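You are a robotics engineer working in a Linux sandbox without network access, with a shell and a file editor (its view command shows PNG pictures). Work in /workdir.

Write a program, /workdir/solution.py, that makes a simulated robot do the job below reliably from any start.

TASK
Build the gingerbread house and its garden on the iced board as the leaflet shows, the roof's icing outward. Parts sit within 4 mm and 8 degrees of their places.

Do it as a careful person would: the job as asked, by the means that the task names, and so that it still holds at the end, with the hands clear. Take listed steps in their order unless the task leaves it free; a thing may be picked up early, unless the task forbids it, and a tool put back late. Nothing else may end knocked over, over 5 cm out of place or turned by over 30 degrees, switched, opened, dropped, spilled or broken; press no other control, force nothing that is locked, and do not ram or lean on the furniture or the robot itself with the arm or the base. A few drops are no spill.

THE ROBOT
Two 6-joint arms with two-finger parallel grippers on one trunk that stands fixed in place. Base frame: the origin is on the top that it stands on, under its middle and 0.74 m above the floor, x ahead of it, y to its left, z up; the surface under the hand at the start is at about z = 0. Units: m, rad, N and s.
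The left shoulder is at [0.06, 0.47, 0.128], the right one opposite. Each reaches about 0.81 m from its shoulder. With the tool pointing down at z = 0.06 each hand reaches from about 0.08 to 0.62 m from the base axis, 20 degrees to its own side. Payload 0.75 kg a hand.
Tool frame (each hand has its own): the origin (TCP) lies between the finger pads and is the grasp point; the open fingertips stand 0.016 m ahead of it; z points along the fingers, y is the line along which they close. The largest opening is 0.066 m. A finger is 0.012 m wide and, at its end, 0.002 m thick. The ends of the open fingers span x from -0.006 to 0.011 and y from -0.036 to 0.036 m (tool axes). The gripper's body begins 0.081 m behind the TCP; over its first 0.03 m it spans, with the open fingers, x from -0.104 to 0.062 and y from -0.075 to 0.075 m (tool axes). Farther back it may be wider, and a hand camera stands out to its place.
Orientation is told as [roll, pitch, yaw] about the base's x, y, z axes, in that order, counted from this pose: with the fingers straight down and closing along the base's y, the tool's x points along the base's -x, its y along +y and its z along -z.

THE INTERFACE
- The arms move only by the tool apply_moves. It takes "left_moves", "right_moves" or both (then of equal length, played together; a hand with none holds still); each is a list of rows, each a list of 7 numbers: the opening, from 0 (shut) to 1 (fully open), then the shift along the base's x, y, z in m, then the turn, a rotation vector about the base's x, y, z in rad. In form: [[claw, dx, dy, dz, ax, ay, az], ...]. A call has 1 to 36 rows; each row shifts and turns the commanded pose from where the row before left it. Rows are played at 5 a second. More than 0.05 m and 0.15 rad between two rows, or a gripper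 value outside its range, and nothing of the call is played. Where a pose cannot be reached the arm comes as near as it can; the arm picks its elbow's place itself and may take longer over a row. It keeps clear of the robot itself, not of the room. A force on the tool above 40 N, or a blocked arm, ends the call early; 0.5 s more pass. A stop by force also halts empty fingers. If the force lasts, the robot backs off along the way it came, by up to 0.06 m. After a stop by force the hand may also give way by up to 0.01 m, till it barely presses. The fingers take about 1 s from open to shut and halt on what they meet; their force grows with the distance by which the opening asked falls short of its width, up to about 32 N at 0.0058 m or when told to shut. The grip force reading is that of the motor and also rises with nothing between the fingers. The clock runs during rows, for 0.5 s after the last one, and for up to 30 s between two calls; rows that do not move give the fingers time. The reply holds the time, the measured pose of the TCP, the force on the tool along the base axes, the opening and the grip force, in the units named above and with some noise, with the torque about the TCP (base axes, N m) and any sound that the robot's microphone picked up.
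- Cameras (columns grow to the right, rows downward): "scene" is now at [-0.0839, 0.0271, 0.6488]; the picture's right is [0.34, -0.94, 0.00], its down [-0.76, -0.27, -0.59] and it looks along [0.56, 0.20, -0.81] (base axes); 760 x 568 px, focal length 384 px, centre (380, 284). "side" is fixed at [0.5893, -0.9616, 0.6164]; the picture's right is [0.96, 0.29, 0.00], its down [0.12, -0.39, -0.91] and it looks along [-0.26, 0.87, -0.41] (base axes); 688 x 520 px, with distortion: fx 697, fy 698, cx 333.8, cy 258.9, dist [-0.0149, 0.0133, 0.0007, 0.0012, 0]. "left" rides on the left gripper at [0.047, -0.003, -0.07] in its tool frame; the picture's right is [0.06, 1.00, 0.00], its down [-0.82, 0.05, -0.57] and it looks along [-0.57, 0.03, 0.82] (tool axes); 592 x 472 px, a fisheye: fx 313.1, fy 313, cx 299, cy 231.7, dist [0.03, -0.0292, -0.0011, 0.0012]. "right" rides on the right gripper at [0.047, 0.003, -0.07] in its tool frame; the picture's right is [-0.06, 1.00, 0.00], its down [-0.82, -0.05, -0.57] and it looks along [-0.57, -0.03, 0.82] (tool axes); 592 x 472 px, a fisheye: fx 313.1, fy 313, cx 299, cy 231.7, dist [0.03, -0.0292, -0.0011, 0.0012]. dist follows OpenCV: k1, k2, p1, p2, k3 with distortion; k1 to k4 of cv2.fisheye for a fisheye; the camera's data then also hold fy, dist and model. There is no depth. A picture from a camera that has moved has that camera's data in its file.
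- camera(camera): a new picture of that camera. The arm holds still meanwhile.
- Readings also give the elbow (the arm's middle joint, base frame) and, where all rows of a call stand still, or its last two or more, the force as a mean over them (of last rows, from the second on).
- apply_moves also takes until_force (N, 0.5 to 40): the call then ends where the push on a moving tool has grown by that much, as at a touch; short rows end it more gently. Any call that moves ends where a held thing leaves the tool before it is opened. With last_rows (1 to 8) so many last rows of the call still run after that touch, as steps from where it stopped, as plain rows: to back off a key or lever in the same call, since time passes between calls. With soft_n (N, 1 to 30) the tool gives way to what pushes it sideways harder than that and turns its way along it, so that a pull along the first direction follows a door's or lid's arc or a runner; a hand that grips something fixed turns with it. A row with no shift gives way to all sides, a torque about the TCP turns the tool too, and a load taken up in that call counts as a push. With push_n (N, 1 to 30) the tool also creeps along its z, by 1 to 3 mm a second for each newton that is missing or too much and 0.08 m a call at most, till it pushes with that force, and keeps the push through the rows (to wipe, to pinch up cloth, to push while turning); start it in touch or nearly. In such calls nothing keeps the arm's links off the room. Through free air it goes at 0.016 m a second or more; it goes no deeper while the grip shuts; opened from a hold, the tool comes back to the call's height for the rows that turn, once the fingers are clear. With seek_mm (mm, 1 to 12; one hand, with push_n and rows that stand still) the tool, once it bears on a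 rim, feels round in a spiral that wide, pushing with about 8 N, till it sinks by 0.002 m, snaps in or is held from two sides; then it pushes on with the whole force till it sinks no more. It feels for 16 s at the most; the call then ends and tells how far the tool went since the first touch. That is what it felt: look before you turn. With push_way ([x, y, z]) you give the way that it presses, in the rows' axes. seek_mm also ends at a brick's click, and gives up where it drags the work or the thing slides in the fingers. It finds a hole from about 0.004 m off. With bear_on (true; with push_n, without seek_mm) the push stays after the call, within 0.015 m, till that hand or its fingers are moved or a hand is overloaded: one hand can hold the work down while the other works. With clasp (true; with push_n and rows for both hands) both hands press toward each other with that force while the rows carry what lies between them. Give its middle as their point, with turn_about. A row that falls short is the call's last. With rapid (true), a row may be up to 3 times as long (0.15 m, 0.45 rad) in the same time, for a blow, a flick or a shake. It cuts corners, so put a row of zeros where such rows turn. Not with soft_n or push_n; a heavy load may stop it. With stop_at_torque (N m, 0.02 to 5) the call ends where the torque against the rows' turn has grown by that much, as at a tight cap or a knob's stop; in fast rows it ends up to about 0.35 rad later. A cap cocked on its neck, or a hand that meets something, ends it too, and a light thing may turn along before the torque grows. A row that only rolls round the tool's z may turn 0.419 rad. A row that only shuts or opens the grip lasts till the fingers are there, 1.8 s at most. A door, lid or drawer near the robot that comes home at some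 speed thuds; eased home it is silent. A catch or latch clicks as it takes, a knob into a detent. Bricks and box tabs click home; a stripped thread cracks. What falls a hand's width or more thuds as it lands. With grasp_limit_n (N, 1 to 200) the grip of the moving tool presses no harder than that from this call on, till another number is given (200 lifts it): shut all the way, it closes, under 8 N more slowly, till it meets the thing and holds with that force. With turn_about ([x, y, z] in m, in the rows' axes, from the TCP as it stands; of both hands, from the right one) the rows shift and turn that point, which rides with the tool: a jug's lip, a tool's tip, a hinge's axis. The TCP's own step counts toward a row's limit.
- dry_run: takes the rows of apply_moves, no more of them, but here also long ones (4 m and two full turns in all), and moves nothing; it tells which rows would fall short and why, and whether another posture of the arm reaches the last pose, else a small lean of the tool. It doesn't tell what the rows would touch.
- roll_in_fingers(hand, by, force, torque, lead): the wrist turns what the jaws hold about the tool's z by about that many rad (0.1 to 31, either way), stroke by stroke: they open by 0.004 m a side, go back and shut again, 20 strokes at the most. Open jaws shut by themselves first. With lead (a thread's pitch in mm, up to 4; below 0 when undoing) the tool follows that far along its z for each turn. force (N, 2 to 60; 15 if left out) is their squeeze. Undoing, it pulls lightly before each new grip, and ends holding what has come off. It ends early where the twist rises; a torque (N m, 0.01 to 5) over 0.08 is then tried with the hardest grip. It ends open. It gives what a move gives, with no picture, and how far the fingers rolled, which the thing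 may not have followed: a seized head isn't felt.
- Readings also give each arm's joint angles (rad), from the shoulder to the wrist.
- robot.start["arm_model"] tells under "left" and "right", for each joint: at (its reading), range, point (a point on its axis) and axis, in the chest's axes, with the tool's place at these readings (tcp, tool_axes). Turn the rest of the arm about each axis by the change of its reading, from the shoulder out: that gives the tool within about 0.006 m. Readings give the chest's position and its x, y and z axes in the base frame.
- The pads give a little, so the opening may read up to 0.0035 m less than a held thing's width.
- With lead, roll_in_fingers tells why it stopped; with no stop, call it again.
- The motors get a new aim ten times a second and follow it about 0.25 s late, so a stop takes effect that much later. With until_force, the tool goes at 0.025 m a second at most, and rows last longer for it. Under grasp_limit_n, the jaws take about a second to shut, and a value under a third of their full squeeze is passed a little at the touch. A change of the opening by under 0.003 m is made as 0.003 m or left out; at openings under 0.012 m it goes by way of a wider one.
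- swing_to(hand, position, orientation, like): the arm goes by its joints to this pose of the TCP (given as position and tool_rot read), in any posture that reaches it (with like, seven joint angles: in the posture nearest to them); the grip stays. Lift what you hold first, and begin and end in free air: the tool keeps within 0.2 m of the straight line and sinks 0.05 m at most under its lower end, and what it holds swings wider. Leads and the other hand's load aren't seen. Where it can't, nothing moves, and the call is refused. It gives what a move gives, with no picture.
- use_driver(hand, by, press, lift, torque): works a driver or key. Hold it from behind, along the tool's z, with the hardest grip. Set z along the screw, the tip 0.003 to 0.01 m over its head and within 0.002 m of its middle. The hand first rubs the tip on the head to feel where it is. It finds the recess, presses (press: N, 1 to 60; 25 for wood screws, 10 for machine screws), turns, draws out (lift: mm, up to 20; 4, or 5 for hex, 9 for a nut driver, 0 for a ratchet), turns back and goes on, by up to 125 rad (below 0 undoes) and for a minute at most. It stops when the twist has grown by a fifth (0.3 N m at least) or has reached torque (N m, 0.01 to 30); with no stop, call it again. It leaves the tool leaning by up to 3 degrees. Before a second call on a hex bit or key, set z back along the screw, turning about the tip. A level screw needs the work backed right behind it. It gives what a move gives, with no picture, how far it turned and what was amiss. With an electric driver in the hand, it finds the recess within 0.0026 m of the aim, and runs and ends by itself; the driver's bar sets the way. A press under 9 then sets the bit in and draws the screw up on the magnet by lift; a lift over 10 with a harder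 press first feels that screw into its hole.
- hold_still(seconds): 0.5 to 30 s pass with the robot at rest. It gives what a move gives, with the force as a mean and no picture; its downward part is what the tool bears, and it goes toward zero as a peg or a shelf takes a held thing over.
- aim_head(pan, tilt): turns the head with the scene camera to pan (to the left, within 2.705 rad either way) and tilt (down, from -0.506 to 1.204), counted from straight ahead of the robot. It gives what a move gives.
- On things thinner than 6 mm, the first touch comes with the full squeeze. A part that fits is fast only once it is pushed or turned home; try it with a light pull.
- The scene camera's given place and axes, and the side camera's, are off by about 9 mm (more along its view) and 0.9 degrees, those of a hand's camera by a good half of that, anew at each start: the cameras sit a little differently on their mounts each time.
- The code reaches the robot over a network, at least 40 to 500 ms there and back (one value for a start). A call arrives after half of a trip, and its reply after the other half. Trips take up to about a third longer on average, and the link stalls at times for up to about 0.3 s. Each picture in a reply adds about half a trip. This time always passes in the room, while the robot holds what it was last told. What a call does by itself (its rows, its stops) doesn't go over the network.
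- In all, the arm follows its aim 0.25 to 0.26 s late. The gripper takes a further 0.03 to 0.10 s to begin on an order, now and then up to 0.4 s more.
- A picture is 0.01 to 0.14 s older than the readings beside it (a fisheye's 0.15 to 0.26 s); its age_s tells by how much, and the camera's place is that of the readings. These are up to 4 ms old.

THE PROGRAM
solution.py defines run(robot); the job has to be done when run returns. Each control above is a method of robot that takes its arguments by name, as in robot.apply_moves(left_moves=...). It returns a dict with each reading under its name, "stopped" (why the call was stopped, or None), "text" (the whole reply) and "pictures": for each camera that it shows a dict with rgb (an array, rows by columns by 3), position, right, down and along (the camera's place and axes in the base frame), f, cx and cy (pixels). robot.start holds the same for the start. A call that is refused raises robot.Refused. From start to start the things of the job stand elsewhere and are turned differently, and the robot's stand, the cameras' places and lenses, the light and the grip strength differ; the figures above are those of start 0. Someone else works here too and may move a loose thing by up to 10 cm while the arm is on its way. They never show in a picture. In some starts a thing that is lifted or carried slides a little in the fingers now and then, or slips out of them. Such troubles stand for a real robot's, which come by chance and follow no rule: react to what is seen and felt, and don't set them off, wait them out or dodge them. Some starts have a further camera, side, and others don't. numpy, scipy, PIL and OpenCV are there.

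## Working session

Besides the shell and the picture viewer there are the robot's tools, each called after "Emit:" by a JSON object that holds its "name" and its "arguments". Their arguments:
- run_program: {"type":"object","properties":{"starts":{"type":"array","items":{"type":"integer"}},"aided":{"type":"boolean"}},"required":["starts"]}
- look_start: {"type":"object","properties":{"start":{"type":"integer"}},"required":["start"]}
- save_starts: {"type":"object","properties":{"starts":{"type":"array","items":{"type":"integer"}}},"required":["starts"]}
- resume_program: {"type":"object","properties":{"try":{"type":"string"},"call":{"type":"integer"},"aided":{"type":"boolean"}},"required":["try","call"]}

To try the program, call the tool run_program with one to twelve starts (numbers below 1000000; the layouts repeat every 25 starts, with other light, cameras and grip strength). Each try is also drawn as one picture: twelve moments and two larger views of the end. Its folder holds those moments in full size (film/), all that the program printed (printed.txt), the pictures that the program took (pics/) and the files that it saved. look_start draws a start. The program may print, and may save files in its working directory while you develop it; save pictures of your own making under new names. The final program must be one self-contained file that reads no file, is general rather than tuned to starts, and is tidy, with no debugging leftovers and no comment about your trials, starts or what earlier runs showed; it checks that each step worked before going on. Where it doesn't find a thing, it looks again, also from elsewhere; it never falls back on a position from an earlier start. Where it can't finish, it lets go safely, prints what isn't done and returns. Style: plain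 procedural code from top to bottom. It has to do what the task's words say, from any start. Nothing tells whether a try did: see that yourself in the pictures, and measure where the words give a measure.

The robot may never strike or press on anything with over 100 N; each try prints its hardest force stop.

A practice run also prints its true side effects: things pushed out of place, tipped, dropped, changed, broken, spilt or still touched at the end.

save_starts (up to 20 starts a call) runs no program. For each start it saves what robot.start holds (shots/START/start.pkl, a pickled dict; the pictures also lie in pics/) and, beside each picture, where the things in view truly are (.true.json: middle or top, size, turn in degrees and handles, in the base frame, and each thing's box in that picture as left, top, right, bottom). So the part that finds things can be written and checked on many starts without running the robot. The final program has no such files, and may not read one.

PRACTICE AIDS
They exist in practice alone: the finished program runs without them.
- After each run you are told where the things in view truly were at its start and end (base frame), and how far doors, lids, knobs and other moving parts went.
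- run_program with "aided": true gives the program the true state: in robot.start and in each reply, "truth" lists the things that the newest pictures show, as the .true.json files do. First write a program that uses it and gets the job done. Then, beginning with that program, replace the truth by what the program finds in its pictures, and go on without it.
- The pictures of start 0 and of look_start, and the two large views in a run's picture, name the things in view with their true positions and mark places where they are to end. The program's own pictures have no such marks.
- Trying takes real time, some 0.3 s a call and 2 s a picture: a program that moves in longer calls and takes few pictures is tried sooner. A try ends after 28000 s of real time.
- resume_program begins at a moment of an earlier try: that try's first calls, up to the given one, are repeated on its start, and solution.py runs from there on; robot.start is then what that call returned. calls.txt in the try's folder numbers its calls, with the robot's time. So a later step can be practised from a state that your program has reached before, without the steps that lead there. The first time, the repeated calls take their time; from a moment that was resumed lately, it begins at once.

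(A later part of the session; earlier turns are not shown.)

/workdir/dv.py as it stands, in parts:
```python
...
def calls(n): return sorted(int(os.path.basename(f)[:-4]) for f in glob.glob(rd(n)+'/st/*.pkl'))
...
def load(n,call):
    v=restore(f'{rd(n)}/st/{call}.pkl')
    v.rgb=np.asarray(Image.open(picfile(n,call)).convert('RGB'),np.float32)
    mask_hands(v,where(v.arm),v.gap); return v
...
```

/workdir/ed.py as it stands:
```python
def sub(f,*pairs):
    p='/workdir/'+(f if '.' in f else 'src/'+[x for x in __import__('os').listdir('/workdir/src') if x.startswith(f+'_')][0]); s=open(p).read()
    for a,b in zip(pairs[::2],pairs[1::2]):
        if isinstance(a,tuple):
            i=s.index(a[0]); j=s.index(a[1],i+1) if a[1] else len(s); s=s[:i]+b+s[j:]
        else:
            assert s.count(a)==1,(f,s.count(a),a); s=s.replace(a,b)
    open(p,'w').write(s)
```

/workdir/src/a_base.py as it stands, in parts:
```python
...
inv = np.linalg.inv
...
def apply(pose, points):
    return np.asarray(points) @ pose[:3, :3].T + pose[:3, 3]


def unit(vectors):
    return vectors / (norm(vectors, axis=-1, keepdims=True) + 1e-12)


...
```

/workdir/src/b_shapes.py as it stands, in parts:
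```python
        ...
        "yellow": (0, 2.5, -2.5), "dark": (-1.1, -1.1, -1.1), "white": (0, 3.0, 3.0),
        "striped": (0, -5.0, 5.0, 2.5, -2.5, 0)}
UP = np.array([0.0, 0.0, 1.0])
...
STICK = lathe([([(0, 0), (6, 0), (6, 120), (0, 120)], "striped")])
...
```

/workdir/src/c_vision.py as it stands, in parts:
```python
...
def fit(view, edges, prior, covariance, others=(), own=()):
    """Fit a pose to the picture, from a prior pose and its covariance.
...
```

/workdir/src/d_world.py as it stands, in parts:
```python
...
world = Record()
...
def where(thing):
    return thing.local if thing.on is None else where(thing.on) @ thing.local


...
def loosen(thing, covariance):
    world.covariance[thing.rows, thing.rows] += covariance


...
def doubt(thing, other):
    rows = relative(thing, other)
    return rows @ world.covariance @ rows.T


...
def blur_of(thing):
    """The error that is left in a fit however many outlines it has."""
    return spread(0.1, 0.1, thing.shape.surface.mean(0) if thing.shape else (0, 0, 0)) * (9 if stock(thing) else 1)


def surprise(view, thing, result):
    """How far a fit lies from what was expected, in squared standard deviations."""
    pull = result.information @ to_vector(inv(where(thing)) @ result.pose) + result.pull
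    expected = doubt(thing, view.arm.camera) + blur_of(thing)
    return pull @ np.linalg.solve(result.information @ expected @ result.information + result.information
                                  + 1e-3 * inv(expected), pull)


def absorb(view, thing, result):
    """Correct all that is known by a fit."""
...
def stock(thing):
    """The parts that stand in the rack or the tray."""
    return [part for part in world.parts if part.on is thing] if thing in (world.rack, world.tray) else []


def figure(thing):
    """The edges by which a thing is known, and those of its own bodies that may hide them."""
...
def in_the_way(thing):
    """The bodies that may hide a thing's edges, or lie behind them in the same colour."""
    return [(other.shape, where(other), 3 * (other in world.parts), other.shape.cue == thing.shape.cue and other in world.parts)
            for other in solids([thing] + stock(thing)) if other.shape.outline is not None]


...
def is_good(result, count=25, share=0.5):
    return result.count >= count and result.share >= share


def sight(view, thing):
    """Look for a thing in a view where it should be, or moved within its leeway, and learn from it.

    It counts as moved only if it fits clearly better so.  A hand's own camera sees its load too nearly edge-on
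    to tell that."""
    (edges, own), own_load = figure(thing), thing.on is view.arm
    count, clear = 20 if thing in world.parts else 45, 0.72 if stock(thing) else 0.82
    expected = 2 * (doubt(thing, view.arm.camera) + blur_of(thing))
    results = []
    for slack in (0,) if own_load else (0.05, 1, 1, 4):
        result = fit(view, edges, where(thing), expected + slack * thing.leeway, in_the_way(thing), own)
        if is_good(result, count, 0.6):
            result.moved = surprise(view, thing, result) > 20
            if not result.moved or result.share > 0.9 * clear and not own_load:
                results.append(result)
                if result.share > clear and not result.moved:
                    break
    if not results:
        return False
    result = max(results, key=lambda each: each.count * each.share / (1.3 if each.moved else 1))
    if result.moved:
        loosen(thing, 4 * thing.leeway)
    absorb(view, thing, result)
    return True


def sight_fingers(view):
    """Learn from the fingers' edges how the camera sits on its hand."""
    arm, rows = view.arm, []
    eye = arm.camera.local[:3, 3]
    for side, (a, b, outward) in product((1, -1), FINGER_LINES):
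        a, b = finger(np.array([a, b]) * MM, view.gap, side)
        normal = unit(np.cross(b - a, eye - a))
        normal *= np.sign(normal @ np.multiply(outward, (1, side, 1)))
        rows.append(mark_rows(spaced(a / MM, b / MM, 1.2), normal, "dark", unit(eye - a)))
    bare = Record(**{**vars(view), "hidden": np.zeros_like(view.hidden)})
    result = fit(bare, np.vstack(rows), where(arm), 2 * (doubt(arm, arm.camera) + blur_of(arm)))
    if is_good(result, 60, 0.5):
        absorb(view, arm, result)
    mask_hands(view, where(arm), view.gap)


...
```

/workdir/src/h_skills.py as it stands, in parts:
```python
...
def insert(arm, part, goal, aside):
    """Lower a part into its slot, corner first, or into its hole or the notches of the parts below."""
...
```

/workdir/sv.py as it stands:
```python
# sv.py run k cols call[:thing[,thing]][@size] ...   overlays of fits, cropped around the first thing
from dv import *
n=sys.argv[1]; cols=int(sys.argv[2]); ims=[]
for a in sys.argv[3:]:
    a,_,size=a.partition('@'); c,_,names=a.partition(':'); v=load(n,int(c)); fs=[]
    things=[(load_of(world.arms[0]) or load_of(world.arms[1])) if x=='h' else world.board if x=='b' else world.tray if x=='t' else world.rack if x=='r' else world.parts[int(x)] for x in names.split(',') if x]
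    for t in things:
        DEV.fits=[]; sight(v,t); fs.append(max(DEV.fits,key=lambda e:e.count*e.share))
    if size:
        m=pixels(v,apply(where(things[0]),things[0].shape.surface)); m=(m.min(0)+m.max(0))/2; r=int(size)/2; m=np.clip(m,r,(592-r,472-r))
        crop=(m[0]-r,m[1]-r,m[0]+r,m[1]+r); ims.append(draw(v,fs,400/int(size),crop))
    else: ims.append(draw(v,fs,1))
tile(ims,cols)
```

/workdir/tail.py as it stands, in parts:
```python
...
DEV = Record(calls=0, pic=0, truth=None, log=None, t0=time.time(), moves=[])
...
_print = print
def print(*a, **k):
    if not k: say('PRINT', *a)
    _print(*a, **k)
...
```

```bash
cd /workdir; ls runs/015_start0 | head -20; ./lg 015_start0 249 277 170; ./lg 015_start12 198 280 170
```

```text
calls.txt
ck
film
film.png
log.txt
moves.pkl
pics
printed.txt
solution.py
st
[249] sight 249r board ok 215/0.86s2 [0.2 0.1 0 0 0 0 ]
[249] sight 249r roof panel ok 87/0.99s4 [0.2 0.4 -0.2 0 0 0 ]
[249] RESULT roof panel [0.1 1.1 0.1 -0.1 0 -0.2]
[249] === CK 249 take roof panel left grip [0.8 0 72 0 180 0 ] cost 0.2 t 574
[251] travel left [360.7 449.2 125 ] err [1.6 2.9 -2.9 -0.4 -0.2 -0.1] cpu 0.0
[252] sight 252l rack ok 166/0.91s2 [0.8 0.9 0.2 0.1 -0.1 0.1]
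[252] sight 252l roof panel ok 88/0.91s1 [0.3 0 0.1 0.1 0 0 ]
[253] glide l err [0.5 -0.3 0 0.2 -0.1 0 ] F [1.4, -0.1, 4.5]
[254] glide l err [-1.7 -1.3 0.2 0.1 0 0.1] F [0.3, 0.2, 4.0]
[255] glide l err [0.2 -0.1 2.6 0.4 0.2 0.1] F [-4.2, 0.2, 0.4]
[256] sight 256l rack ok 124/0.83s1 [0.1 -0.2 0.2 0 0 0 ]
[256] sight 256l roof panel ok 56/0.72s2 57/0.73s3 57/0.73s2 58/0.74s3 [0.2 0.4 0.1 0.4 0 0 ]
[257] closed 0.0039 32.1
[258] === CK 258 set_down roof panel left q [-1.2 0.1 1.7 0.1 1.6 1.8] t 590
[260] travel left [184.7 184.7 186.8] err [-0.3 -1.1 -0.3 0.1 0.1 0 ] cpu 0.1
[261] travel right [289.4 108.2 181.6] err [-3.1 5.8 -0.1 -0.3 0.1 0.6] cpu 0.0
[262] sight 262r board ok 200/0.85s3 [-0.5 0.4 -0.3 0.1 0.1 0 ]
[262] sight 262r roof panel ok 134/0.98s5 [5.1 -0.8 -5.5 -0.3 -1 -0.1]
[262] PRINT icing (np.float64(0.0), np.False_)
[263] glide l err [-3.3 2 2 0.4 0.1 0 ] F [0.9, -1.8, 4.3]
[264] glide l err [-0.3 -0.7 -2.6 -0.4 -0.2 0.3] F [4.8, -10.5, 0.9]
[265] sight 265l board ok 94/0.85s3 [-0.6 1.6 0.1 0.2 0.1 -0.1]
[265] sight 265l roof panel NO 47/0.53s-1
[266] glide l err [-0.9 -0.1 0 0.2 0.1 -0.2] F [4.0, -10.2, 0.9]
[267] sight 267r board ok 182/0.84s1 [0 0.1 0 0.1 0 0 ]
[267] sight 267r roof panel ok 120/0.98s1 [0.4 0.1 -0.2 0.1 -0.1 0 ]
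[268] glide l err [-0.8 0.4 1.2 0.3 0 -0.1] F [-2.8, 7.4, -3.8]
[269] glide l err [0.8 0.8 0.4 0.1 0.1 -0.1] F [1.1, -1.9, 2.3]
[270] glide l err [1.3 0.1 -1.2 -0.1 0 -0.2] F [0.8, -1.0, 2.7]
[271] glide l* err [-0.1 -0.9 -0.1 -0.2 -0.2 -0.1] F [0.0, -1.9, 4.0]
[272] glide l* err [-0.5 2.2 0.6 0.2 0.1 0 ] F [2.3, -8.3, -0.2]
[273] glide l* err [-0.7 0.5 -0.1 0.1 0.1 0.3] F [-3.6, 9.1, -3.2]
[274] glide l err [0.4 -0.1 -0.2 0 -0.1 -0.2] F [-2.4, 9.7, -3.6]
[275] sight 275l board ok 89/0.66s1 89/0.65s1 89/0.65s1 89/0.65s1 [-0.3 0.3 -0.2 0 0.1 -0.1]
[275] sight 275l roof panel ok 97/0.97s24 97/0.97s24 97/0.97s24 97/0.97s24 [-3 2.1 -2.2 0.5 0.1 -0.1]
[276] sight 276r board ok 191/0.86s2 [-0.1 0.1 -0.1 0 0 0 ]
[276] sight 276r roof panel ok 79/0.87s7 [0.3 -0.5 1.3 -0.1 -0.2 0.1]
[276] RESULT roof panel [-2.8 1.5 -1 0.4 -0.1 -0.1]
[276] PRINT roof panel: no way was found to bring the roof panel to its place
[276] PRINT roof panel: no way was found to bring the roof panel to its place
[276] PRINT roof panel: no way was found to bring the roof panel to its place
[276] PRINT roof panel: no way was found to bring the roof panel to its place
[276] PRINT 1685, in build
[276] Traceback (most recent call last):
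[276] PRINT calls 276 real 630 cpu 73 sim 594.3
[198] sight 198r board ok 181/0.81s1 181/0.81s1 181/0.81s1 181/0.81s1 [-0.3 0.9 0.8 0.1 0.1 -0.1]
[198] sight 198r roof panel ok 87/0.96s3 [2 0.5 -1 -0.2 -0.2 0.5]
[198] PRINT icing (np.float64(0.35702041452392086), np.True_)
[199] glide l err [-0.6 0.9 -0.1 -0.2 0.2 0.1] F [0.4, -2.3, 4.7]
[200] glide l err [0.8 0.6 -0.8 0.2 -0.1 0 ] F [-4.8, 8.4, -3.8]
[201] sight 201l board ok 93/0.88s14 [-2 -0.3 -0.5 -0.1 0.2 0.2]
[201] sight 201l roof panel ok 54/0.77s19 [-1.2 -0.1 0.9 -0.2 0.1 -0.6]
[202] glide l err [-0.5 -0.1 0.8 0.2 0 -0.2] F [0.6, -1.9, 4.1]
[203] sight 203r board ok 182/0.81s2 182/0.81s2 182/0.81s2 182/0.81s2 [0.1 0 0.2 0 0 -0.1]
[203] sight 203r roof panel ok 62/0.81s10 62/0.81s11 62/0.81s11 62/0.81s11 [0.5 0.4 -0.1 0.1 -0.1 0.1]
[204] glide l err [0.3 0.2 -1.6 0 -0.2 -0.1] F [6.1, -10.2, 1.4]
[205] glide l err [0.2 1.5 1.2 0.3 0 0.1] F [1.9, -3.9, -4.2]
[206] glide l err [0.9 -0.1 -1.4 -0.2 -0.2 -0.1] F [-0.7, 2.0, 1.3]
[207] glide l* err [-0.4 -0.8 0.8 -0.2 0.2 0.3] F [0.5, -3.1, 4.0]
[208] glide l* err [-1.1 -0.1 0.9 0.1 0.1 0.1] F [-4.7, 7.5, -4.1]
[209] glide l* err [-1.2 -0.5 0.8 -0.2 0.5 0.2] F [0.7, -2.1, -5.6]
[210] glide l err [-1.1 -0.1 -0.8 -0.2 -0.3 -0.3] F [1.4, -1.7, -5.3]
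[211] sight 211l board ok 93/0.72s2 93/0.72s2 93/0.72s2 93/0.72s2 [0 -0.2 -0.1 -0.1 0 0.2]
[211] sight 211l roof panel ok 65/0.90s1 [0.4 0.6 0.1 -0.1 0.1 -0.1]
[212] sight 212r board ok 183/0.82s4 183/0.82s4 183/0.82s4 183/0.82s4 [-0.1 0 0.3 0 0 0 ]
[212] sight 212r roof panel ok 36/0.82s4 37/0.84s5 [-0.2 0.2 0.4 0 0.1 0 ]
[212] RESULT roof panel [0.2 0.8 0.4 -0.1 0.2 -0.1]
[212] === CK 212 take candy stick left grip [-3 0 33.2 0 60 0 ] cost 2.4 t 465
[213] travel right [300.1 -300.4 274.6] err [-0.1 -0.4 -4.6 -0.8 -0.2 0.5] cpu 0.1
[215] travel left [214.2 -144.4 73.2] err [-0.1 -0.2 -1.2 0 0.2 -0.2] cpu 0.1
[216] sight 216l tray ok 243/0.76s0 [0.2 -0.1 0.3 0 0 0 ]
[216] sight 216l candy stick ok 83/0.69s3 82/0.68s3 82/0.68s3 85/0.71s3 [-1.1 -0.2 0.4 -0.1 0 -0.1]
[217] glide l err [-0.1 0.9 0 -0.1 -0.2 0.3] F [-4.2, 18.1, 0.0]
[218] glide l err [0.5 -0.2 0.4 -0.1 -0.1 0 ] F [-4.2, 16.8, 1.2]
[219] sight 219l tray ok 137/0.70s5 136/0.70s5 137/0.70s5 137/0.70s5 [0.4 0.6 0.7 0.1 -0.1 0 ]
[219] sight 219l candy stick ok 82/0.68s3 83/0.69s3 84/0.70s3 84/0.70s3 [-0.3 0.2 0.2 0.1 0 0 ]
[220] closed 0.0106 32.9
[221] === CK 221 set_down candy stick left q [-0.7 -0.2 2.1 -0.5 1 1.2] t 481
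[223] travel left [261.1 191.8 190 ] err [1 -0.9 0.8 0.1 0.2 0.2] cpu 0.1
[224] travel right [266.9 76 241 ] err [7.2 -3.9 8.4 0.7 1.2 0.3] cpu 0.0
[225] sight 225r board ok 119/1.00s5 [0.4 0.2 -1 -0.1 0 -0.1]
[225] sight 225r candy stick ok 52/0.70s1 52/0.70s1 52/0.70s1 52/0.70s1 [1.3 -0.2 1 -0.4 -1.4 0 ]
[226] glide l err [0.2 -0.5 -0.4 0.2 -0.2 -0.1] F [1.3, -0.3, 5.8]
[227] sight 227l board ok 129/0.94s1 [-0.3 0.2 -0.5 0 0.1 0.1]
[227] sight 227l candy stick NO 51/0.59s-1
[228] glide l err [-1.4 0 0.9 -0.1 0.1 -0.2] F [0.9, 0.4, 4.0]
[229] sight 229r board ok 115/0.99s17 [0.6 -0.4 -0.3 -0.1 -0.1 0 ]
[229] sight 229r candy stick ok 52/0.69s3 53/0.70s4 52/0.68s5 52/0.68s6 [1 0 -1.8 0.1 0.2 0 ]
[230] glide l err [1.3 -0.2 -0.2 -0.3 0 -0.2] F [3.1, -1.2, 4.4]
[231] glide l err [-0.6 0.1 -0.7 -0.1 0 0.4] F [1.8, -2.1, -5.2]
[232] glide l err [-0.7 0.4 1.2 -0.1 0 0 ] F [-6.3, 5.3, -3.6]
[233] glide l err [-0.6 -0.1 -0.9 -0.4 0 -0.5] F [1.7, -1.6, 4.9]
[234] glide l err [0.2 0.5 -0.4 0 0.1 0 ] F [-0.1, 0.6, 6.3]
[236] glide l err [1 -0.1 1.1 -0.1 0 0.1] F [0.8, -0.9, -7.6]
[237] sight 237l board ok 139/0.93s1 [-0.2 0 0.1 0 0.1 0 ]
[237] sight 237l candy stick ok 80/0.82s15 86/0.82s15 82/0.80s15 84/0.82s16 [-2.6 -0.5 -1.1 2.5 0.7 0.1]
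[238] sight 238r board ok 115/0.99s2 [0.1 -0.2 -0.1 0 0 0 ]
[238] sight 238r candy stick ok 72/0.68s10 84/0.70s90 83/0.69s90 83/0.69s91 [-0.1 -0.4 0.1 -0.3 -0.3 0.1]
[238] RESULT candy stick [-2.5 -0.8 -0.9 2.3 0.4 0.1]
[238] === CK 238 take candy stick left grip [-3.5 0 35 0 90 0 ] cost 2.3 t 513
[239] travel right [302.3 -300.1 275.6] err [-2.4 -0.1 -5.5 -1.1 -0.7 0.3] cpu 0.0
[241] travel left [246.6 184.9 191.2] err [-0.9 -0.2 0.4 -0.2 0 0.2] cpu 0.1
[242] sight 242l board ok 125/0.82s3 [-0.8 -0.7 -0.1 -0.1 0.1 0 ]
[242] sight 242l candy stick ok 87/0.77s19 96/0.81s84 96/0.81s84 96/0.80s84 [0 0.2 -0.4 -0.6 0 -0.1]
[243] glide l err [-0.3 0.6 -0.2 0 -0.1 -0.1] F [-0.9, -0.6, 4.4]
[244] glide l err [-0.7 0.2 -1.4 0.2 -0.3 -0.2] F [-0.1, -1.7, 5.0]
[245] glide l err [-1 0.4 -0.6 -0.3 -0.2 0.1] F [-0.1, 0.3, 5.9]
[246] sight 246l board ok 147/0.99s3 [-0.4 -0.4 -0.1 0 0 -0.1]
[246] sight 246l candy stick ok 80/0.68s10 90/0.75s120 90/0.75s120 90/0.75s119 [-0.3 0.3 0.2 0 0 0.1]
[247] closed 0.0106 33.1
[248] === CK 248 set_down candy stick left q [-1 0.1 1.7 0 1.4 -2.5] t 532
[249] travel left [256.5 141 192.9] err [0.6 -1.8 -0.8 0.2 0.2 0.2] cpu 0.1
[250] travel right [311.3 47.2 239.7] err [-6.8 -3.6 4.4 0.9 -0.7 0.7] cpu 0.0
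[251] sight 251r board ok 198/0.76s1 198/0.76s1 198/0.76s1 198/0.76s1 [-0.7 -0.3 0.4 0 0.1 -0.1]
[251] sight 251r candy stick NO 20/0.26s-1 23/0.30s-1 23/0.30s-1 22/0.29s-1
[252] travel right [305.4 33.9 261.4] err [0.6 0.7 0.9 -0.1 -0.2 0.2] cpu 0.0
[253] sight 253r board ok 156/0.78s3 156/0.78s3 156/0.78s3 156/0.78s3 [0.9 0.9 0.1 0.1 -0.1 0 ]
[253] sight 253r candy stick NO 13/0.19s-1 15/0.22s-1 17/0.27s-1 16/0.26s-1
[254] travel right [337.8 38.3 282.9] err [-1.5 -1 -0.2 0 0.1 -0.4] cpu 0.0
[255] sight 255r board ok 174/0.74s2 174/0.74s3 174/0.74s3 174/0.74s3 [-0.4 1.4 0.7 0.2 0.1 0 ]
[255] sight 255r candy stick NO 21/0.27s-1 22/0.29s-1 20/0.26s-1 22/0.29s-1
[255] PRINT candy stick: it can't be seen over its place
[255] === CK 255 set_down candy stick left q [-1 0.1 1.7 0 1.4 -2.5] t 554
[257] travel right [297.8 -300.1 273.4] err [2.2 -0.1 -3.4 -0.9 -0.6 -0.1] cpu 0.0
[258] travel left [254.6 141.8 191.4] err [0 0 0.7 -0.1 -0.4 -0.2] cpu 0.1
[259] travel right [352.4 54 239.7] err [-9.6 -2 1.8 0.7 -0.3 1.1] cpu 0.0
[260] sight 260r board NO 135/0.53s-1 135/0.53s-1 135/0.53s-1 135/0.53s-1
[260] sight 260r candy stick NO 17/0.22s-1 16/0.20s-1 17/0.22s-1 18/0.23s-1
[261] travel right [310 23.9 220.1] err [-0.3 -1.2 -0.5 0.3 -0.1 0.2] cpu 0.0
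[262] sight 262r board NO 38/0.61s-1 38/0.61s-1 38/0.61s-1 38/0.61s-1
[262] sight 262r candy stick NO 20/0.33s-1 20/0.33s-1 19/0.32s-1 16/0.38s-1
[263] travel right [286.7 48.7 253.7] err [1.4 3.2 1.8 -0.5 -0.1 0 ] cpu 0.0
[264] sight 264r board ok 54/0.95s2 [2 0.1 -0.5 0 -0.2 -0.2]
[264] sight 264r candy stick NO 15/0.33s-1 16/0.36s-1 13/0.28s-1 17/0.38s-1
[264] PRINT candy stick: it can't be seen over its place
[264] === CK 264 set_down candy stick left q [-1 0.1 1.7 0 1.4 -2.5] t 580
[265] travel right [298.9 -298.7 275.1] err [1.1 1.3 -5.1 -0.8 -0.8 -0.4] cpu 0.0
[266] travel left [253.8 142.3 191.4] err [-0.4 1 0.7 0 -0.2 0.1] cpu 0.1
[267] travel right [319.2 41.8 221.4] err [-2.7 -8.1 0.4 0.7 -0.2 0.7] cpu 0.0
[268] sight 268r board ok 207/0.82s1 207/0.82s1 207/0.82s1 207/0.82s1 [0.6 -0.2 -0.8 -0.1 -0.1 0 ]
[268] sight 268r candy stick NO 9/0.16s-1 9/0.16s-1 9/0.16s-1 14/0.28s-1
[269] travel right [325.5 -5.4 230.7] err [-1.3 -2.6 0.4 0.1 -0.2 -0.4] cpu 0.0
[270] sight 270r board ok 152/0.83s1 [0.1 0.9 0.7 0.1 0 0 ]
[270] sight 270r candy stick NO 20/0.27s-1 20/0.27s-1 20/0.27s-1 21/0.29s-1
[271] travel right [364.5 5.1 284.8] err [-0.3 0.6 -1.1 -0.1 -0.1 0.7] cpu 0.0
[272] sight 272r board ok 165/0.72s2 165/0.72s2 165/0.72s2 165/0.72s2 [0.2 1.1 0.6 0.1 0 -0.1]
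[272] sight 272r candy stick NO 27/0.33s-1 27/0.33s-1 26/0.32s-1 28/0.34s-1
[272] PRINT candy stick: it can't be seen over its place
[272] === CK 272 set_down candy stick left q [-1 0.1 1.7 0 1.4 -2.5] t 603
[273] travel left [254.7 141.7 191.9] err [0.2 0 0.2 0.3 0.2 0.1] cpu 0.0
[274] travel right [349.4 40 214.8] err [-0.1 -1.6 -0.6 0 0.3 -0.3] cpu 0.0
[275] sight 275r board ok 77/1.00s2 [0.7 1.8 0.4 0.2 0 -0.2]
[275] sight 275r candy stick NO 25/0.31s-1 25/0.31s-1 25/0.31s-1 25/0.30s-1
[276] travel right [365 6 283.1] err [1.1 0.7 1.5 -0.1 -0.1 0.1] cpu 0.0
[277] sight 277r board ok 164/0.72s3 164/0.72s3 164/0.72s3 164/0.72s3 [0.1 1.8 1 0.2 0 0 ]
[277] sight 277r candy stick NO 21/0.26s-1 21/0.26s-1 21/0.26s-1 25/0.32s-1
[278] travel right [320.9 -10.9 219.3] err [-2.1 -0.7 0.1 -0.1 0.1 -0.2] cpu 0.0
[279] sight 279r board ok 154/0.80s1 154/0.80s1 154/0.80s1 154/0.80s1 [-0.1 0.2 0 0 0 0.1]
[279] sight 279r candy stick NO 21/0.29s-1 23/0.32s-1 23/0.32s-1 23/0.32s-1
[279] PRINT candy stick: it can't be seen over its place
[279] PRINT 685, in build
[279] Traceback (most recent call last):
[279] PRINT calls 279 real 622 cpu 76 sim 597.7
```

```bash
cd /workdir; python3 sv.py 015_start12 4 225:h@300 229:h@300 237:6@400 238:6@300 242:6@400 246:6@400 251:h@300 253:h@300 >/dev/null; cat dv.py
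```

```text
# load src + dev tail offline
import glob,pickle,json,sys,os
import numpy as np
RESUME=None
for _f in sorted(glob.glob('/workdir/src/*.py'))+['/workdir/tail.py']: exec(compile(open(_f).read(),_f,'exec'))
DEV.log=sys.stdout
from PIL import Image
def rd(n): return glob.glob(f'/workdir/runs/{n}' if '_' in str(n) else f'/workdir/runs/{int(n):03d}_*')[0]
def calls(n): return sorted(int(os.path.basename(f)[:-4]) for f in glob.glob(rd(n)+'/st/*.pkl'))
def picfile(n,call):
    f=f'{rd(n)}/st/{call}.png'
    return f if os.path.exists(f) else [f for f in sorted(glob.glob(rd(n)+'/pics/*t.png')) if '/000_' not in f][calls(n).index(call)]
def load(n,call):
    v=restore(f'{rd(n)}/st/{call}.pkl')
    v.rgb=np.asarray(Image.open(picfile(n,call)).convert('RGB'),np.float32)
    mask_hands(v,where(v.arm),v.gap); return v
def bgr(v,g=0.8): return (255*(np.clip(v.rgb[:,:,::-1],0,255)/255.)**g).astype(np.uint8)
def tile(ims,cols,path='/workdir/v/a.png'):
    h=max(i.shape[0] for i in ims); w=max(i.shape[1] for i in ims)
    ims=[cv2.copyMakeBorder(i,0,h-i.shape[0],0,w-i.shape[1],cv2.BORDER_CONSTANT) for i in ims]
    while len(ims)%cols: ims.append(ims[0]*0)
    cv2.imwrite(path,np.vstack([np.hstack(ims[i:i+cols]) for i in range(0,len(ims),cols)]))
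def draw(v,fits,k=2,crop=None):
    im=bgr(v); im[v.hidden>0]=im[v.hidden>0]//4*3+np.uint8([30,0,0]); im=cv2.resize(im,None,fx=k,fy=k,interpolation=cv2.INTER_CUBIC)
    for f in fits:
        if not hasattr(f,'outline'): continue
        for s,ok in zip(f.outline.spots,f.found): cv2.circle(im,tuple(np.int32((s+.5)*k*4-2)),4,(255,255,0) if ok else (255,0,255),-1,cv2.LINE_AA,2)
    if crop: im=im[int(crop[1]*k):int(crop[3]*k),int(crop[0]*k):int(crop[2]*k)]
    cv2.putText(im,str(v.call),(5,22),0,0.7,(0,255,255),2)
    return im
class Fake:
    def __init__(s,n): s.start=pickle.load(open(f'/workdir/shots/{n}/start.pkl','rb'))
    def swing_to(s,**k): pass

def survey_views(n,last):
    vs=[load(n,c) for c in calls(n) if c<=last]
    restore(f'{rd(n)}/st/{vs[-1].call}.pkl')
    for v in vs: v.arm=world.arms[v.arm.name=='right']; recall(v)
    return vs
```

View /workdir/v/a.png

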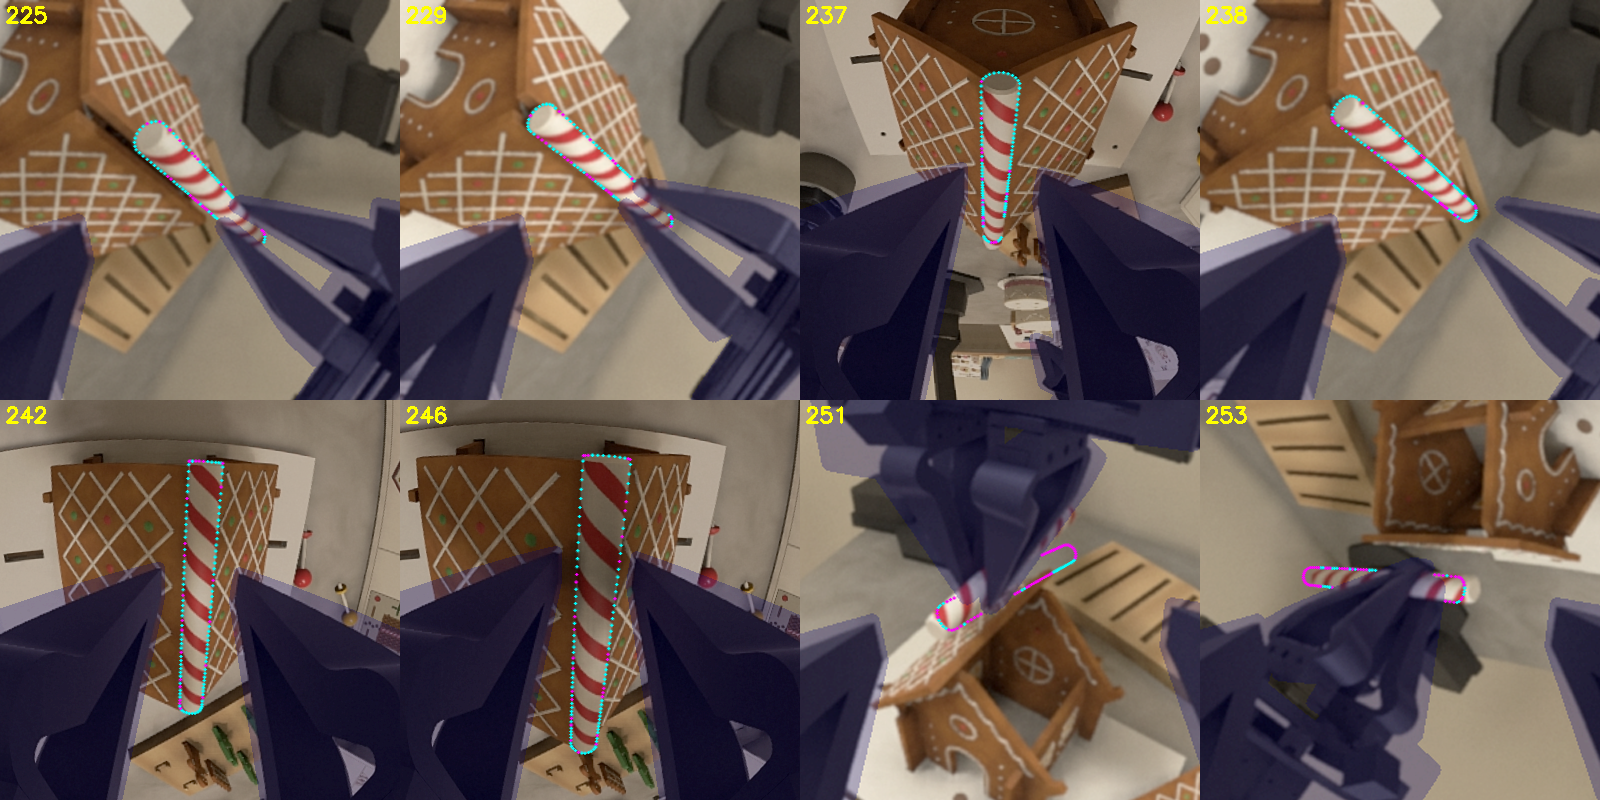

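View /workdir/runs/015_start12/film.png

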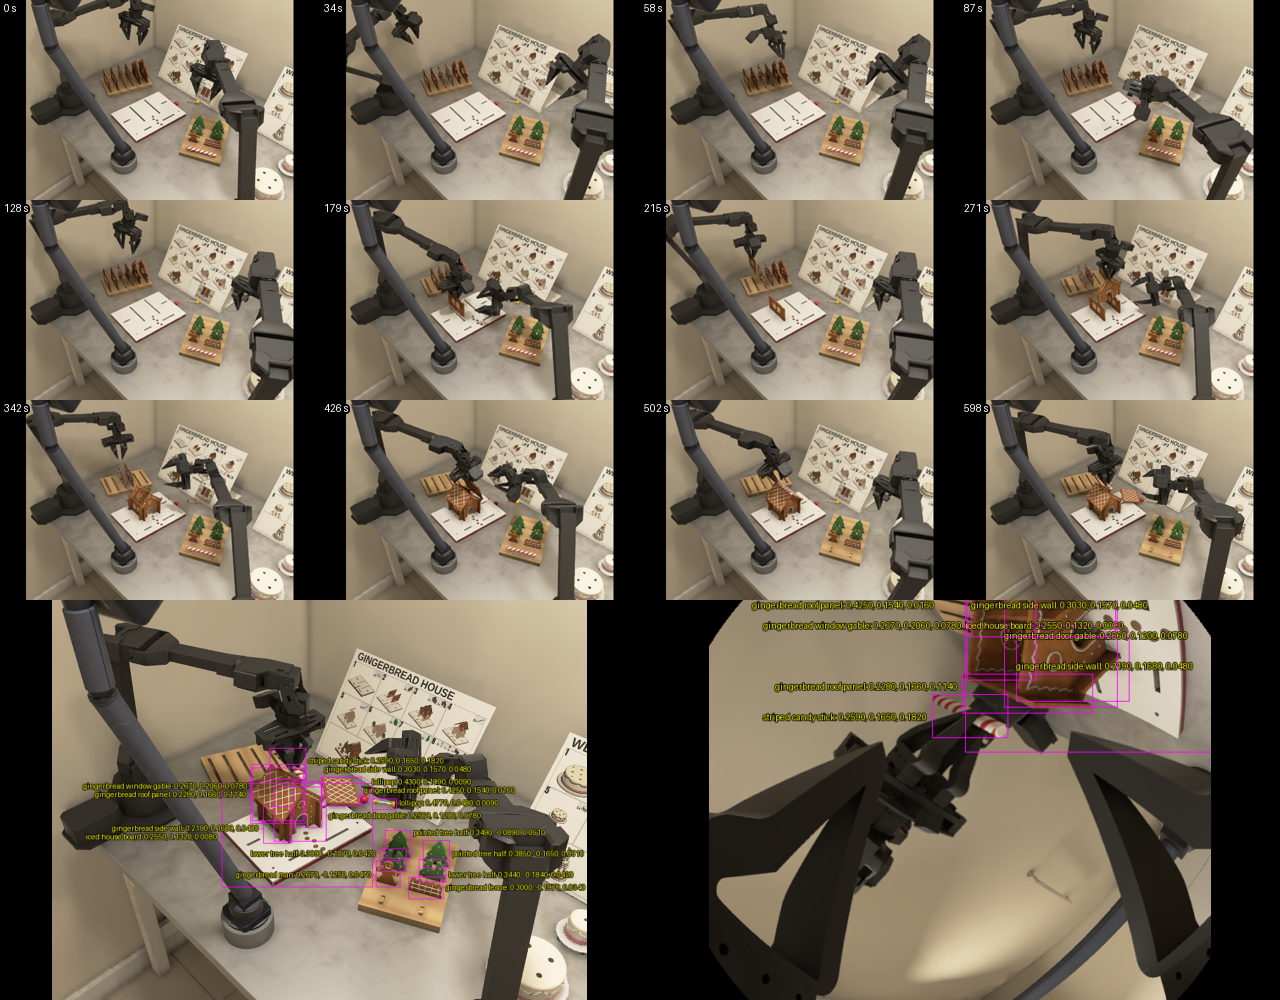

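```bash
cd /workdir; ./lg 015_start4 230 262 150 | grep -v glide; ./lg 015_start17 362 390 170; cat shots/0/pics/*scene*.true.json | head -c 900
```

```text
[230] sight 230r board ok 221/0.84s2 [0 0.3 0.1 0 0 0 ]
[230] sight 230r roof panel ok 43/0.91s3 [-0.3 0.1 0.4 0 0 0 ]
[230] RESULT roof panel [-1.1 -0.2 -1.1 0.1 0 0 ]
[230] === CK 230 take candy stick left grip [-3.4 0 59.1 0 75 0 ] cost 2.1 t 516
[233] travel left [210.4 -111.8 70 ] err [0.1 -1.4 3.2 0.1 0.4 -0.1] cpu 0.1
[234] sight 234l tray ok 293/0.83s34 288/0.81s34 290/0.82s34 288/0.81s34 [-0.5 5.2 -0.1 0.1 0.1 0 ]
[234] sight 234l candy stick ok 88/0.76s2 89/0.77s2 90/0.78s2 90/0.78s3 [-0.2 -0.1 0.3 0.1 0.1 0 ]
[238] sight 238l tray ok 189/0.72s1 183/0.70s1 183/0.70s1 184/0.70s1 [-0.1 0.3 0.3 0.1 0 0 ]
[238] sight 238l candy stick ok 79/0.74s3 76/0.71s3 76/0.71s3 75/0.70s4 [-0.8 0.1 -0.1 0 0 0 ]
[239] closed 0.0106 26.3
[240] === CK 240 set_down candy stick left q [-0.8 -0.1 1.9 -0.2 1.2 1.1] t 536
[243] travel left [272.1 177.8 192 ] err [-1.2 -1.3 -1.4 0 -0.3 -0.1] cpu 0.2
[244] travel right [337.1 104.3 196.3] err [-0.6 3.9 -0.1 -0.3 -0.2 0.1] cpu 0.0
[245] sight 245r board ok 77/0.88s7 [1 1.4 -0.6 0.1 -0.1 -0.3]
[245] sight 245r candy stick NO 41/0.41s-1 41/0.41s-1 43/0.43s-1 41/0.41s-1
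[246] travel right [310 89.7 207.5] err [3.9 -4 2 0.4 0.3 1.1] cpu 0.0
[247] sight 247r board NO 39/1.00s-1 39/1.00s-1 39/1.00s-1 39/1.00s-1
[247] sight 247r candy stick NO 32/0.43s-1 31/0.42s-1 31/0.42s-1 30/0.41s-1
[248] travel right [336.6 71.1 258.6] err [-0.8 -0.3 0.1 0.2 -0.5 -0.3] cpu 0.0
[249] sight 249r board ok 151/0.93s9 [3.4 1.6 -0.8 0.1 -0.4 -0.2]
[249] sight 249r candy stick NO 28/0.31s-1 35/0.38s-1 35/0.38s-1 40/0.44s-1
[249] PRINT candy stick: it can't be seen over its place
[249] === CK 249 set_down candy stick left q [-1 0.1 1.6 0.2 1.5 -2.3] t 564
[251] travel right [297.5 -299.3 279 ] err [2.5 0.7 -9 -0.8 -1.2 0.1] cpu 0.1
[253] travel left [271.9 177.1 190.1] err [0.6 1.1 0.2 0.1 -0.3 0 ] cpu 0.1
[254] travel right [333.4 53.9 227.3] err [-6.7 7.9 -1.3 -0.6 -0.5 0.3] cpu 0.0
[255] sight 255r board ok 193/0.85s1 [0.4 0.8 0.5 0.1 0 -0.1]
[255] sight 255r candy stick NO 27/0.30s-1 27/0.30s-1 35/0.40s-1 35/0.40s-1
[256] travel right [357.5 59.6 238.6] err [0.8 0.4 -0.2 -0.4 -0.2 -0.1] cpu 0.0
[257] sight 257r board ok 206/0.71s1 206/0.71s1 206/0.71s1 206/0.71s1 [0.1 -0.1 0.2 0 0 -0.1]
[257] sight 257r candy stick NO 38/0.42s-1 38/0.42s-1 35/0.38s-1 38/0.42s-1
[259] travel right [298.9 45.3 250.2] err [-2.2 -3.3 1.4 0 -0.5 0 ] cpu 0.1
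[260] sight 260r board ok 152/0.77s6 152/0.77s6 152/0.77s6 152/0.77s6 [2.5 -1.4 -1.8 -0.2 -0.4 -0.1]
[260] sight 260r candy stick NO 30/0.34s-1 26/0.30s-1 30/0.34s-1 36/0.42s-1
[260] PRINT candy stick: it can't be seen over its place
[260] === CK 260 set_down candy stick left q [-1 0.1 1.6 0.2 1.5 -2.3] t 606
[261] travel right [296.8 -300.1 269.8] err [3.2 -0.1 0.2 -0.5 0 -0.4] cpu 0.0
[262] travel left [272.6 177.5 190.8] err [-0.2 0.7 -0.4 0.2 -0.1 0.1] cpu 0.1
[362] sight 362l board ok 139/0.84s1 [-0.1 -0.1 0 0 0 0 ]
[362] sight 362l lower tree half ok 73/0.92s2 [0.2 0 -0.1 0 0.1 0 ]
[362] RESULT lower tree half [0.3 1.3 0 -0.1 -0.2 -0.4]
[362] === CK 362 take pointed tree half left grip [-0.2 0 59.8 -173.9 0 46.6] cost 0.5 t 812
[363] travel right [299.4 -302.1 279 ] err [0.6 -2.1 -9 -0.8 0.1 0.1] cpu 0.1
[366] travel left [289.1 -54.4 114.3] err [-1.3 -2.1 -2.3 -0.1 -0.1 -0.4] cpu 0.1
[367] sight 367l tray ok 287/0.88s1 [0.7 0.7 -0.3 0.1 0 0.1]
[367] sight 367l pointed tree half ok 59/0.89s0 [-0.1 0 0.1 0.1 0 -0.1]
[368] glide l err [1.2 0.3 2.4 0.2 0 0.4] F [-6.5, 9.4, -0.2]
[369] glide l err [0.1 1.5 0.7 -0.1 0.1 0.1] F [1.6, -3.2, -5.1]
[370] glide l err [2 0.5 -0.7 -0.1 0.3 -0.4] F [-4.9, 10.0, 0.8]
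[371] glide l err [-0.5 0.4 0.4 -0.1 0 -0.1] F [-5.0, 11.1, -0.3]
[372] sight 372l tray ok 189/0.85s0 [0 0.1 -0.1 0 0 0 ]
[372] sight 372l pointed tree half ok 53/0.91s0 [0 0 -0.1 0 0 0 ]
[373] closed 0.0043 33.3
[374] === CK 374 hand_over pointed tree half grip [-11 0 29.9 166.3 0 68.9] t 831
[375] travel left [325.2 3 294.7] err [-1.2 -0.4 -3.4 -0.3 0 0.2] cpu 0.0
[376] travel right [292.9 -62.5 277.5] err [-4.2 -3.2 1.8 -0.6 -0.5 -0.4] cpu 0.0
[377] sight 377r pointed tree half ok 59/0.77s5 56/0.73s5 55/0.71s5 58/0.75s5 [1.5 0.3 -1.7 -0.7 -0.8 -0.6]
[379] travel right [329.7 -39.2 285.5] err [-1.4 0.4 0.1 0.1 -0.1 0.4] cpu 0.0
[380] sight 380r pointed tree half ok 23/0.47s-1 36/0.75s37 25/0.52s-1 35/0.73s36 [-0.5 1.3 -3.2 1.4 3.5 0.7]
[381] glide r err [0.1 -1.5 0.5 0 0.1 -0.2] F [-9.5, -8.8, -6.0]
[382] glide r err [0.4 1.1 0.8 0 0.1 0 ] F [1.3, 0.6, 4.7]
[383] glide r err [-1.6 0.2 1.4 0.2 -0.6 0.2] F [10.9, 12.2, 4.3]
[384] sight 384r pointed tree half ok 24/0.62s4 26/0.65s4 25/0.62s4 26/0.65s4 [-0.5 0.3 -0.8 0.2 0.2 -0.1]
[385] closed 0.0023 33.4
[387] glide l err [-0.6 0.4 1.6 0.1 -0.1 -0.5] F [0.4, -1.8, -5.5]
[388] travel left [297 299.3 273.7] err [3 -0.7 -3.7 0.1 -0.4 1 ] cpu 0.0
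[388] PRINT pointed tree half: it slipped out of the fingers
[388] PRINT pointed tree half: it can't be found
[388] PRINT pointed tree half: it can't be found
[388] PRINT pointed tree half: it can't be found
[388] PRINT n build
[388] Traceback (most recent call last):
[388] PRINT calls 388 real 859 cpu 87 sim 808.8
{"time_s": 0.0, "things": [{"name": "iced house board", "centre": [0.227, 0.148, 0.008], "size": [0.28, 0.21, 0.016], "yaw": 93.0, "tilt": 0, "foot_top_z": [0.0, 0.016], "box": [274, 284, 453, 424]}, {"name": "gingerbread side wall", "centre": [0.245, 0.432, 0.048], "size": [0.124, 0.006, 0.08], "yaw": -83.0, "tilt": 0, "foot_top_z": [0.008, 0.088], "box": [197, 265, 269, 300]}, {"name": "gingerbread roof panel", "centre": [0.325, 0.442, 0.05], "size": [0.124, 0.006, 0.084], "yaw": -83.0, "tilt": 0, "foot_top_z": [0.008, 0.092], "box": [216, 234, 283, 270]}, {"name": "gingerbread door gable", "centre": [0.404, 0.452, 0.07], "size": [0.142, 0.006, 0.123], "yaw": -83.0, "tilt": 0, "foot_top_z": [0.008, 0.131], "box": [232, 197, 295, 243]}, {"name": "lower tree half", "centre": [0.341, -0.083, 0.042], "size": [0.056, 0.006, 0.058], "yaw": -91.0, "tilt": 0, "foot_top_z": [0.013, 0.071], "box
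```

```bash
cd /workdir; python3 sv.py 015_start4 4 234:6,t@400 238:6@400 245:h@300 247:h@300 >/dev/null; cp v/a.png v/b.png;  python3 sv.py 015_start17 3 377:h@260 380:h@300 384:h@350 > /dev/null; python3 -c "
import cv2,numpy as np
a=cv2.imread('/workdir/v/b.png');b=cv2.imread('/workdir/v/a.png');b=cv2.copyMakeBorder(b,0,0,0,a.shape[1]-b.shape[1],0)
cv2.imwrite('/workdir/v/a.png',np.vstack([a,b]))"; python3 - <<'E'
import pickle
m=pickle.load(open('/workdir/runs/015_start17/moves.pkl','rb'))
for x in m[-8:]: print(x[0],x[1],x[-1],x[-2])
E
```

```text
379 right 0.0183 [-9.9, -9.0, -6.5]
381 right 0.0183 [-9.5, -8.8, -6.0]
382 right 0.0183 [1.3, 0.6, 4.7]
383 right 0.0183 [10.9, 12.2, 4.3]
385 right 0.0023 [10.7, 12.4, 5.6]
386 left 0.0183 [8.7, -11.6, 6.4]
387 left 0.0183 [0.4, -1.8, -5.5]
388 left 0.0183 [6.5, -5.1, 2.5]
```

View /workdir/v/a.png

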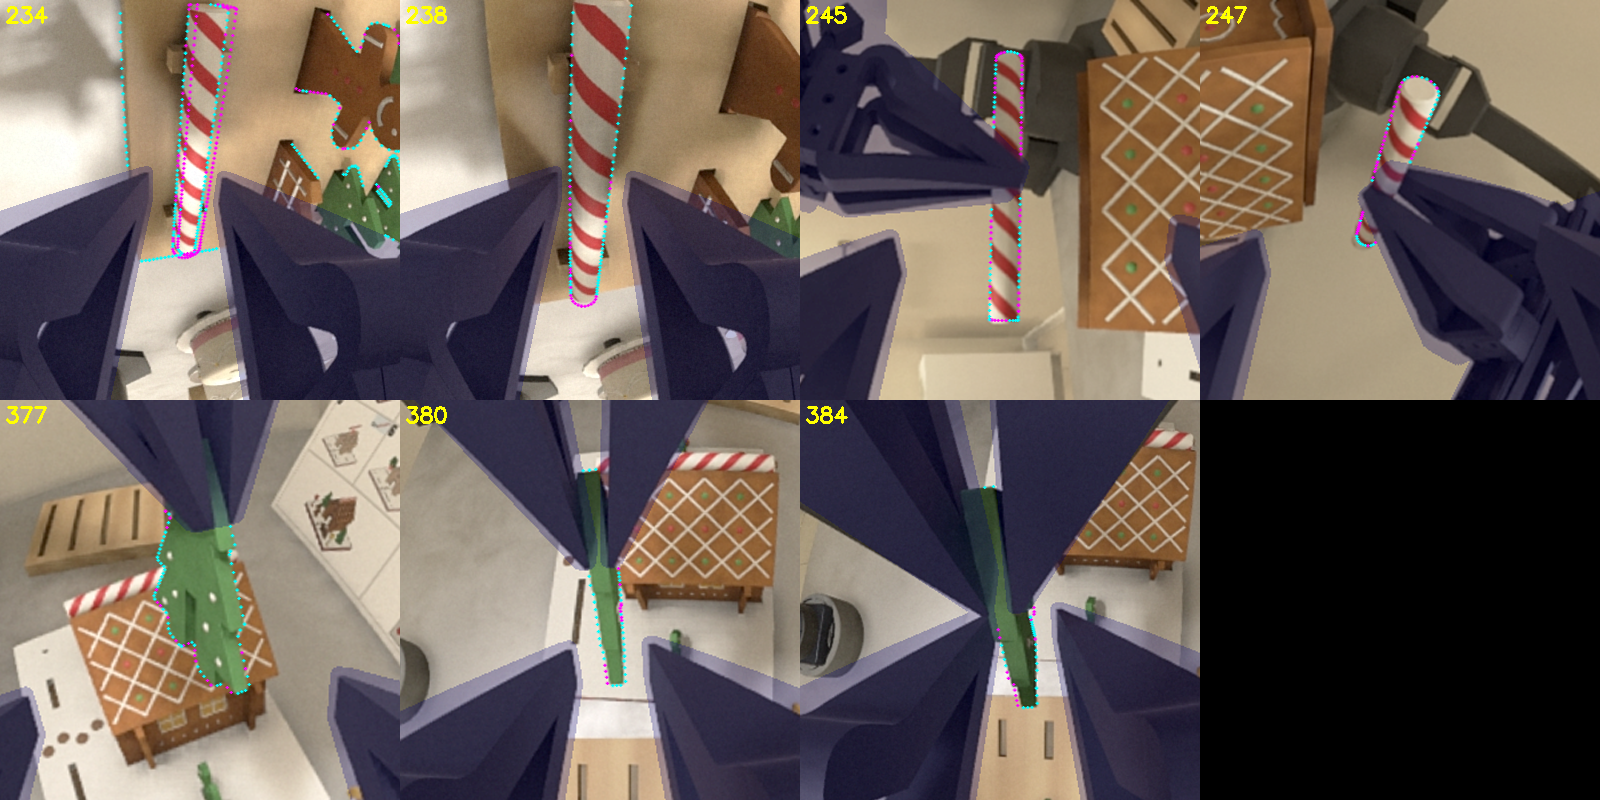

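```bash
cd /workdir; cat > /tmp/e.py <<'E'
from ed import sub
sub('b','"striped": (0, -5.0, 5.0, 2.5, -2.5, 0)','"striped": (0, -3.0, 5.0, 2.5, -2.5, 0)')
sub('d',('def sight(view, thing):','def sight_fingers'),'''def is_edge_on(view, thing):
    """Whether a view shows a part too nearly along its face to tell where it has moved to."""
    if thing not in world.parts or thing.shape.round:
        return thing.on is view.arm
    return abs(unit(apply(inv(where(thing)), view.pose[:3, 3]) - thing.shape.surface.mean(0))[1]) < 0.2


def sight(view, thing):
    """Look for a thing in a view where it should be, or moved within its leeway, and learn from it.

    It counts as moved only if it fits clearly better so."""
    (edges, own), edge_on = figure(thing), is_edge_on(view, thing)
    count, clear = 20 if thing in world.parts else 45, 0.72 if stock(thing) else 0.82
    expected = 2 * (doubt(thing, view.arm.camera) + blur_of(thing))
    results = []
    for slack in (0,) if edge_on else (0.05, 1, 1, 4):
        result = fit(view, edges, where(thing), expected + slack * thing.leeway, in_the_way(thing), own)
        if is_good(result, count, 0.6):
            result.moved = surprise(view, thing, result) > 20
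            if not result.moved or result.share > 0.9 * clear and not edge_on:
                results.append(result)
                if result.share > clear and not result.moved:
                    break
    if not results:
        return False
    result = max(results, key=lambda each: each.count * each.share / (1.3 if each.moved else 1))
    if result.moved:
        loosen(thing, 4 * thing.leeway)
    absorb(view, thing, result)
    return True


''')
E
python3 /tmp/e.py; cat > /tmp/t.py <<'E'
import sys; sys.path.insert(0,'/workdir')
from dv import *
DEV.log=open('/dev/null','w')
for cue in [(0,-5.,5.),(0,-3.,5.),(0,-2.,5.),(0,0,3.),(-2.,0,4.)]:
    STICK.edges[:,9:12]=cue; out=[]
    for n,cs in (('015_start4',(234,238,245,247,249,255,257,260)),('015_start12',(216,219,225,227,229,237,238,242,246)),('015_start17',(255,257,259,261))):
        for c in cs:
            if c not in calls(n): continue
            v=load(n,c)
            for t in (world.tray,world.board): sight(v,t)
            DEV.fits=[]; sight(v,world.parts[6]); r=max(DEV.fits,key=lambda e:e.count*e.share); out.append(f'{r.share:.2f}')
    _print(cue,' '.join(out))
E
sed -i 's/_print(/sys.stdout.write(str((/; s/join(out))$/join(out)))+"\\n")/' /tmp/t.py; python3 /tmp/t.py
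```

```text
((0, -5.0, 5.0), '0.78 0.75 0.42 0.42 0.40 0.40 0.46 0.42 0.70 0.70 0.72 0.60 0.69 0.82 0.70 0.80 0.76 0.45 0.56')
((0, -3.0, 5.0), '0.77 0.71 0.63 0.67 0.79 0.67 0.67 0.62 0.79 0.69 0.75 0.70 0.76 0.82 0.71 0.85 0.78 0.64 0.70')
((0, -2.0, 5.0), '0.76 0.71 0.64 0.71 0.79 0.72 0.69 0.63 0.78 0.68 0.75 0.66 0.75 0.82 0.70 0.83 0.78 0.62 0.70')
((0, 0, 3.0), '0.76 0.67 0.63 0.71 0.81 0.72 0.77 0.64 0.75 0.68 0.75 0.70 0.75 0.82 0.72 0.82 0.78 0.64 0.69')
((-2.0, 0, 4.0), '0.77 0.70 0.62 0.67 0.79 0.66 0.65 0.62 0.75 0.66 0.75 0.67 0.76 0.82 0.70 0.83 0.78 0.59 0.69')
```

```bash
cd /workdir; python3 sv.py 015_start4 3 245:h@220 247:h@180 260:h@180 >/dev/null; cp v/a.png v/b.png;  python3 sv.py 015_start12 3 227:h@250 238:6@170 237:6@220 > /dev/null; python3 -c "
import cv2,numpy as np
a=cv2.imread('/workdir/v/b.png');b=cv2.imread('/workdir/v/a.png');b=cv2.copyMakeBorder(b,0,0,0,max(0,a.shape[1]-b.shape[1]),0)[:,:a.shape[1]]
cv2.imwrite('/workdir/v/a.png',cv2.resize(np.vstack([a,b]),None,fx=1.25,fy=1.25))"
```

```text
(no output)
```

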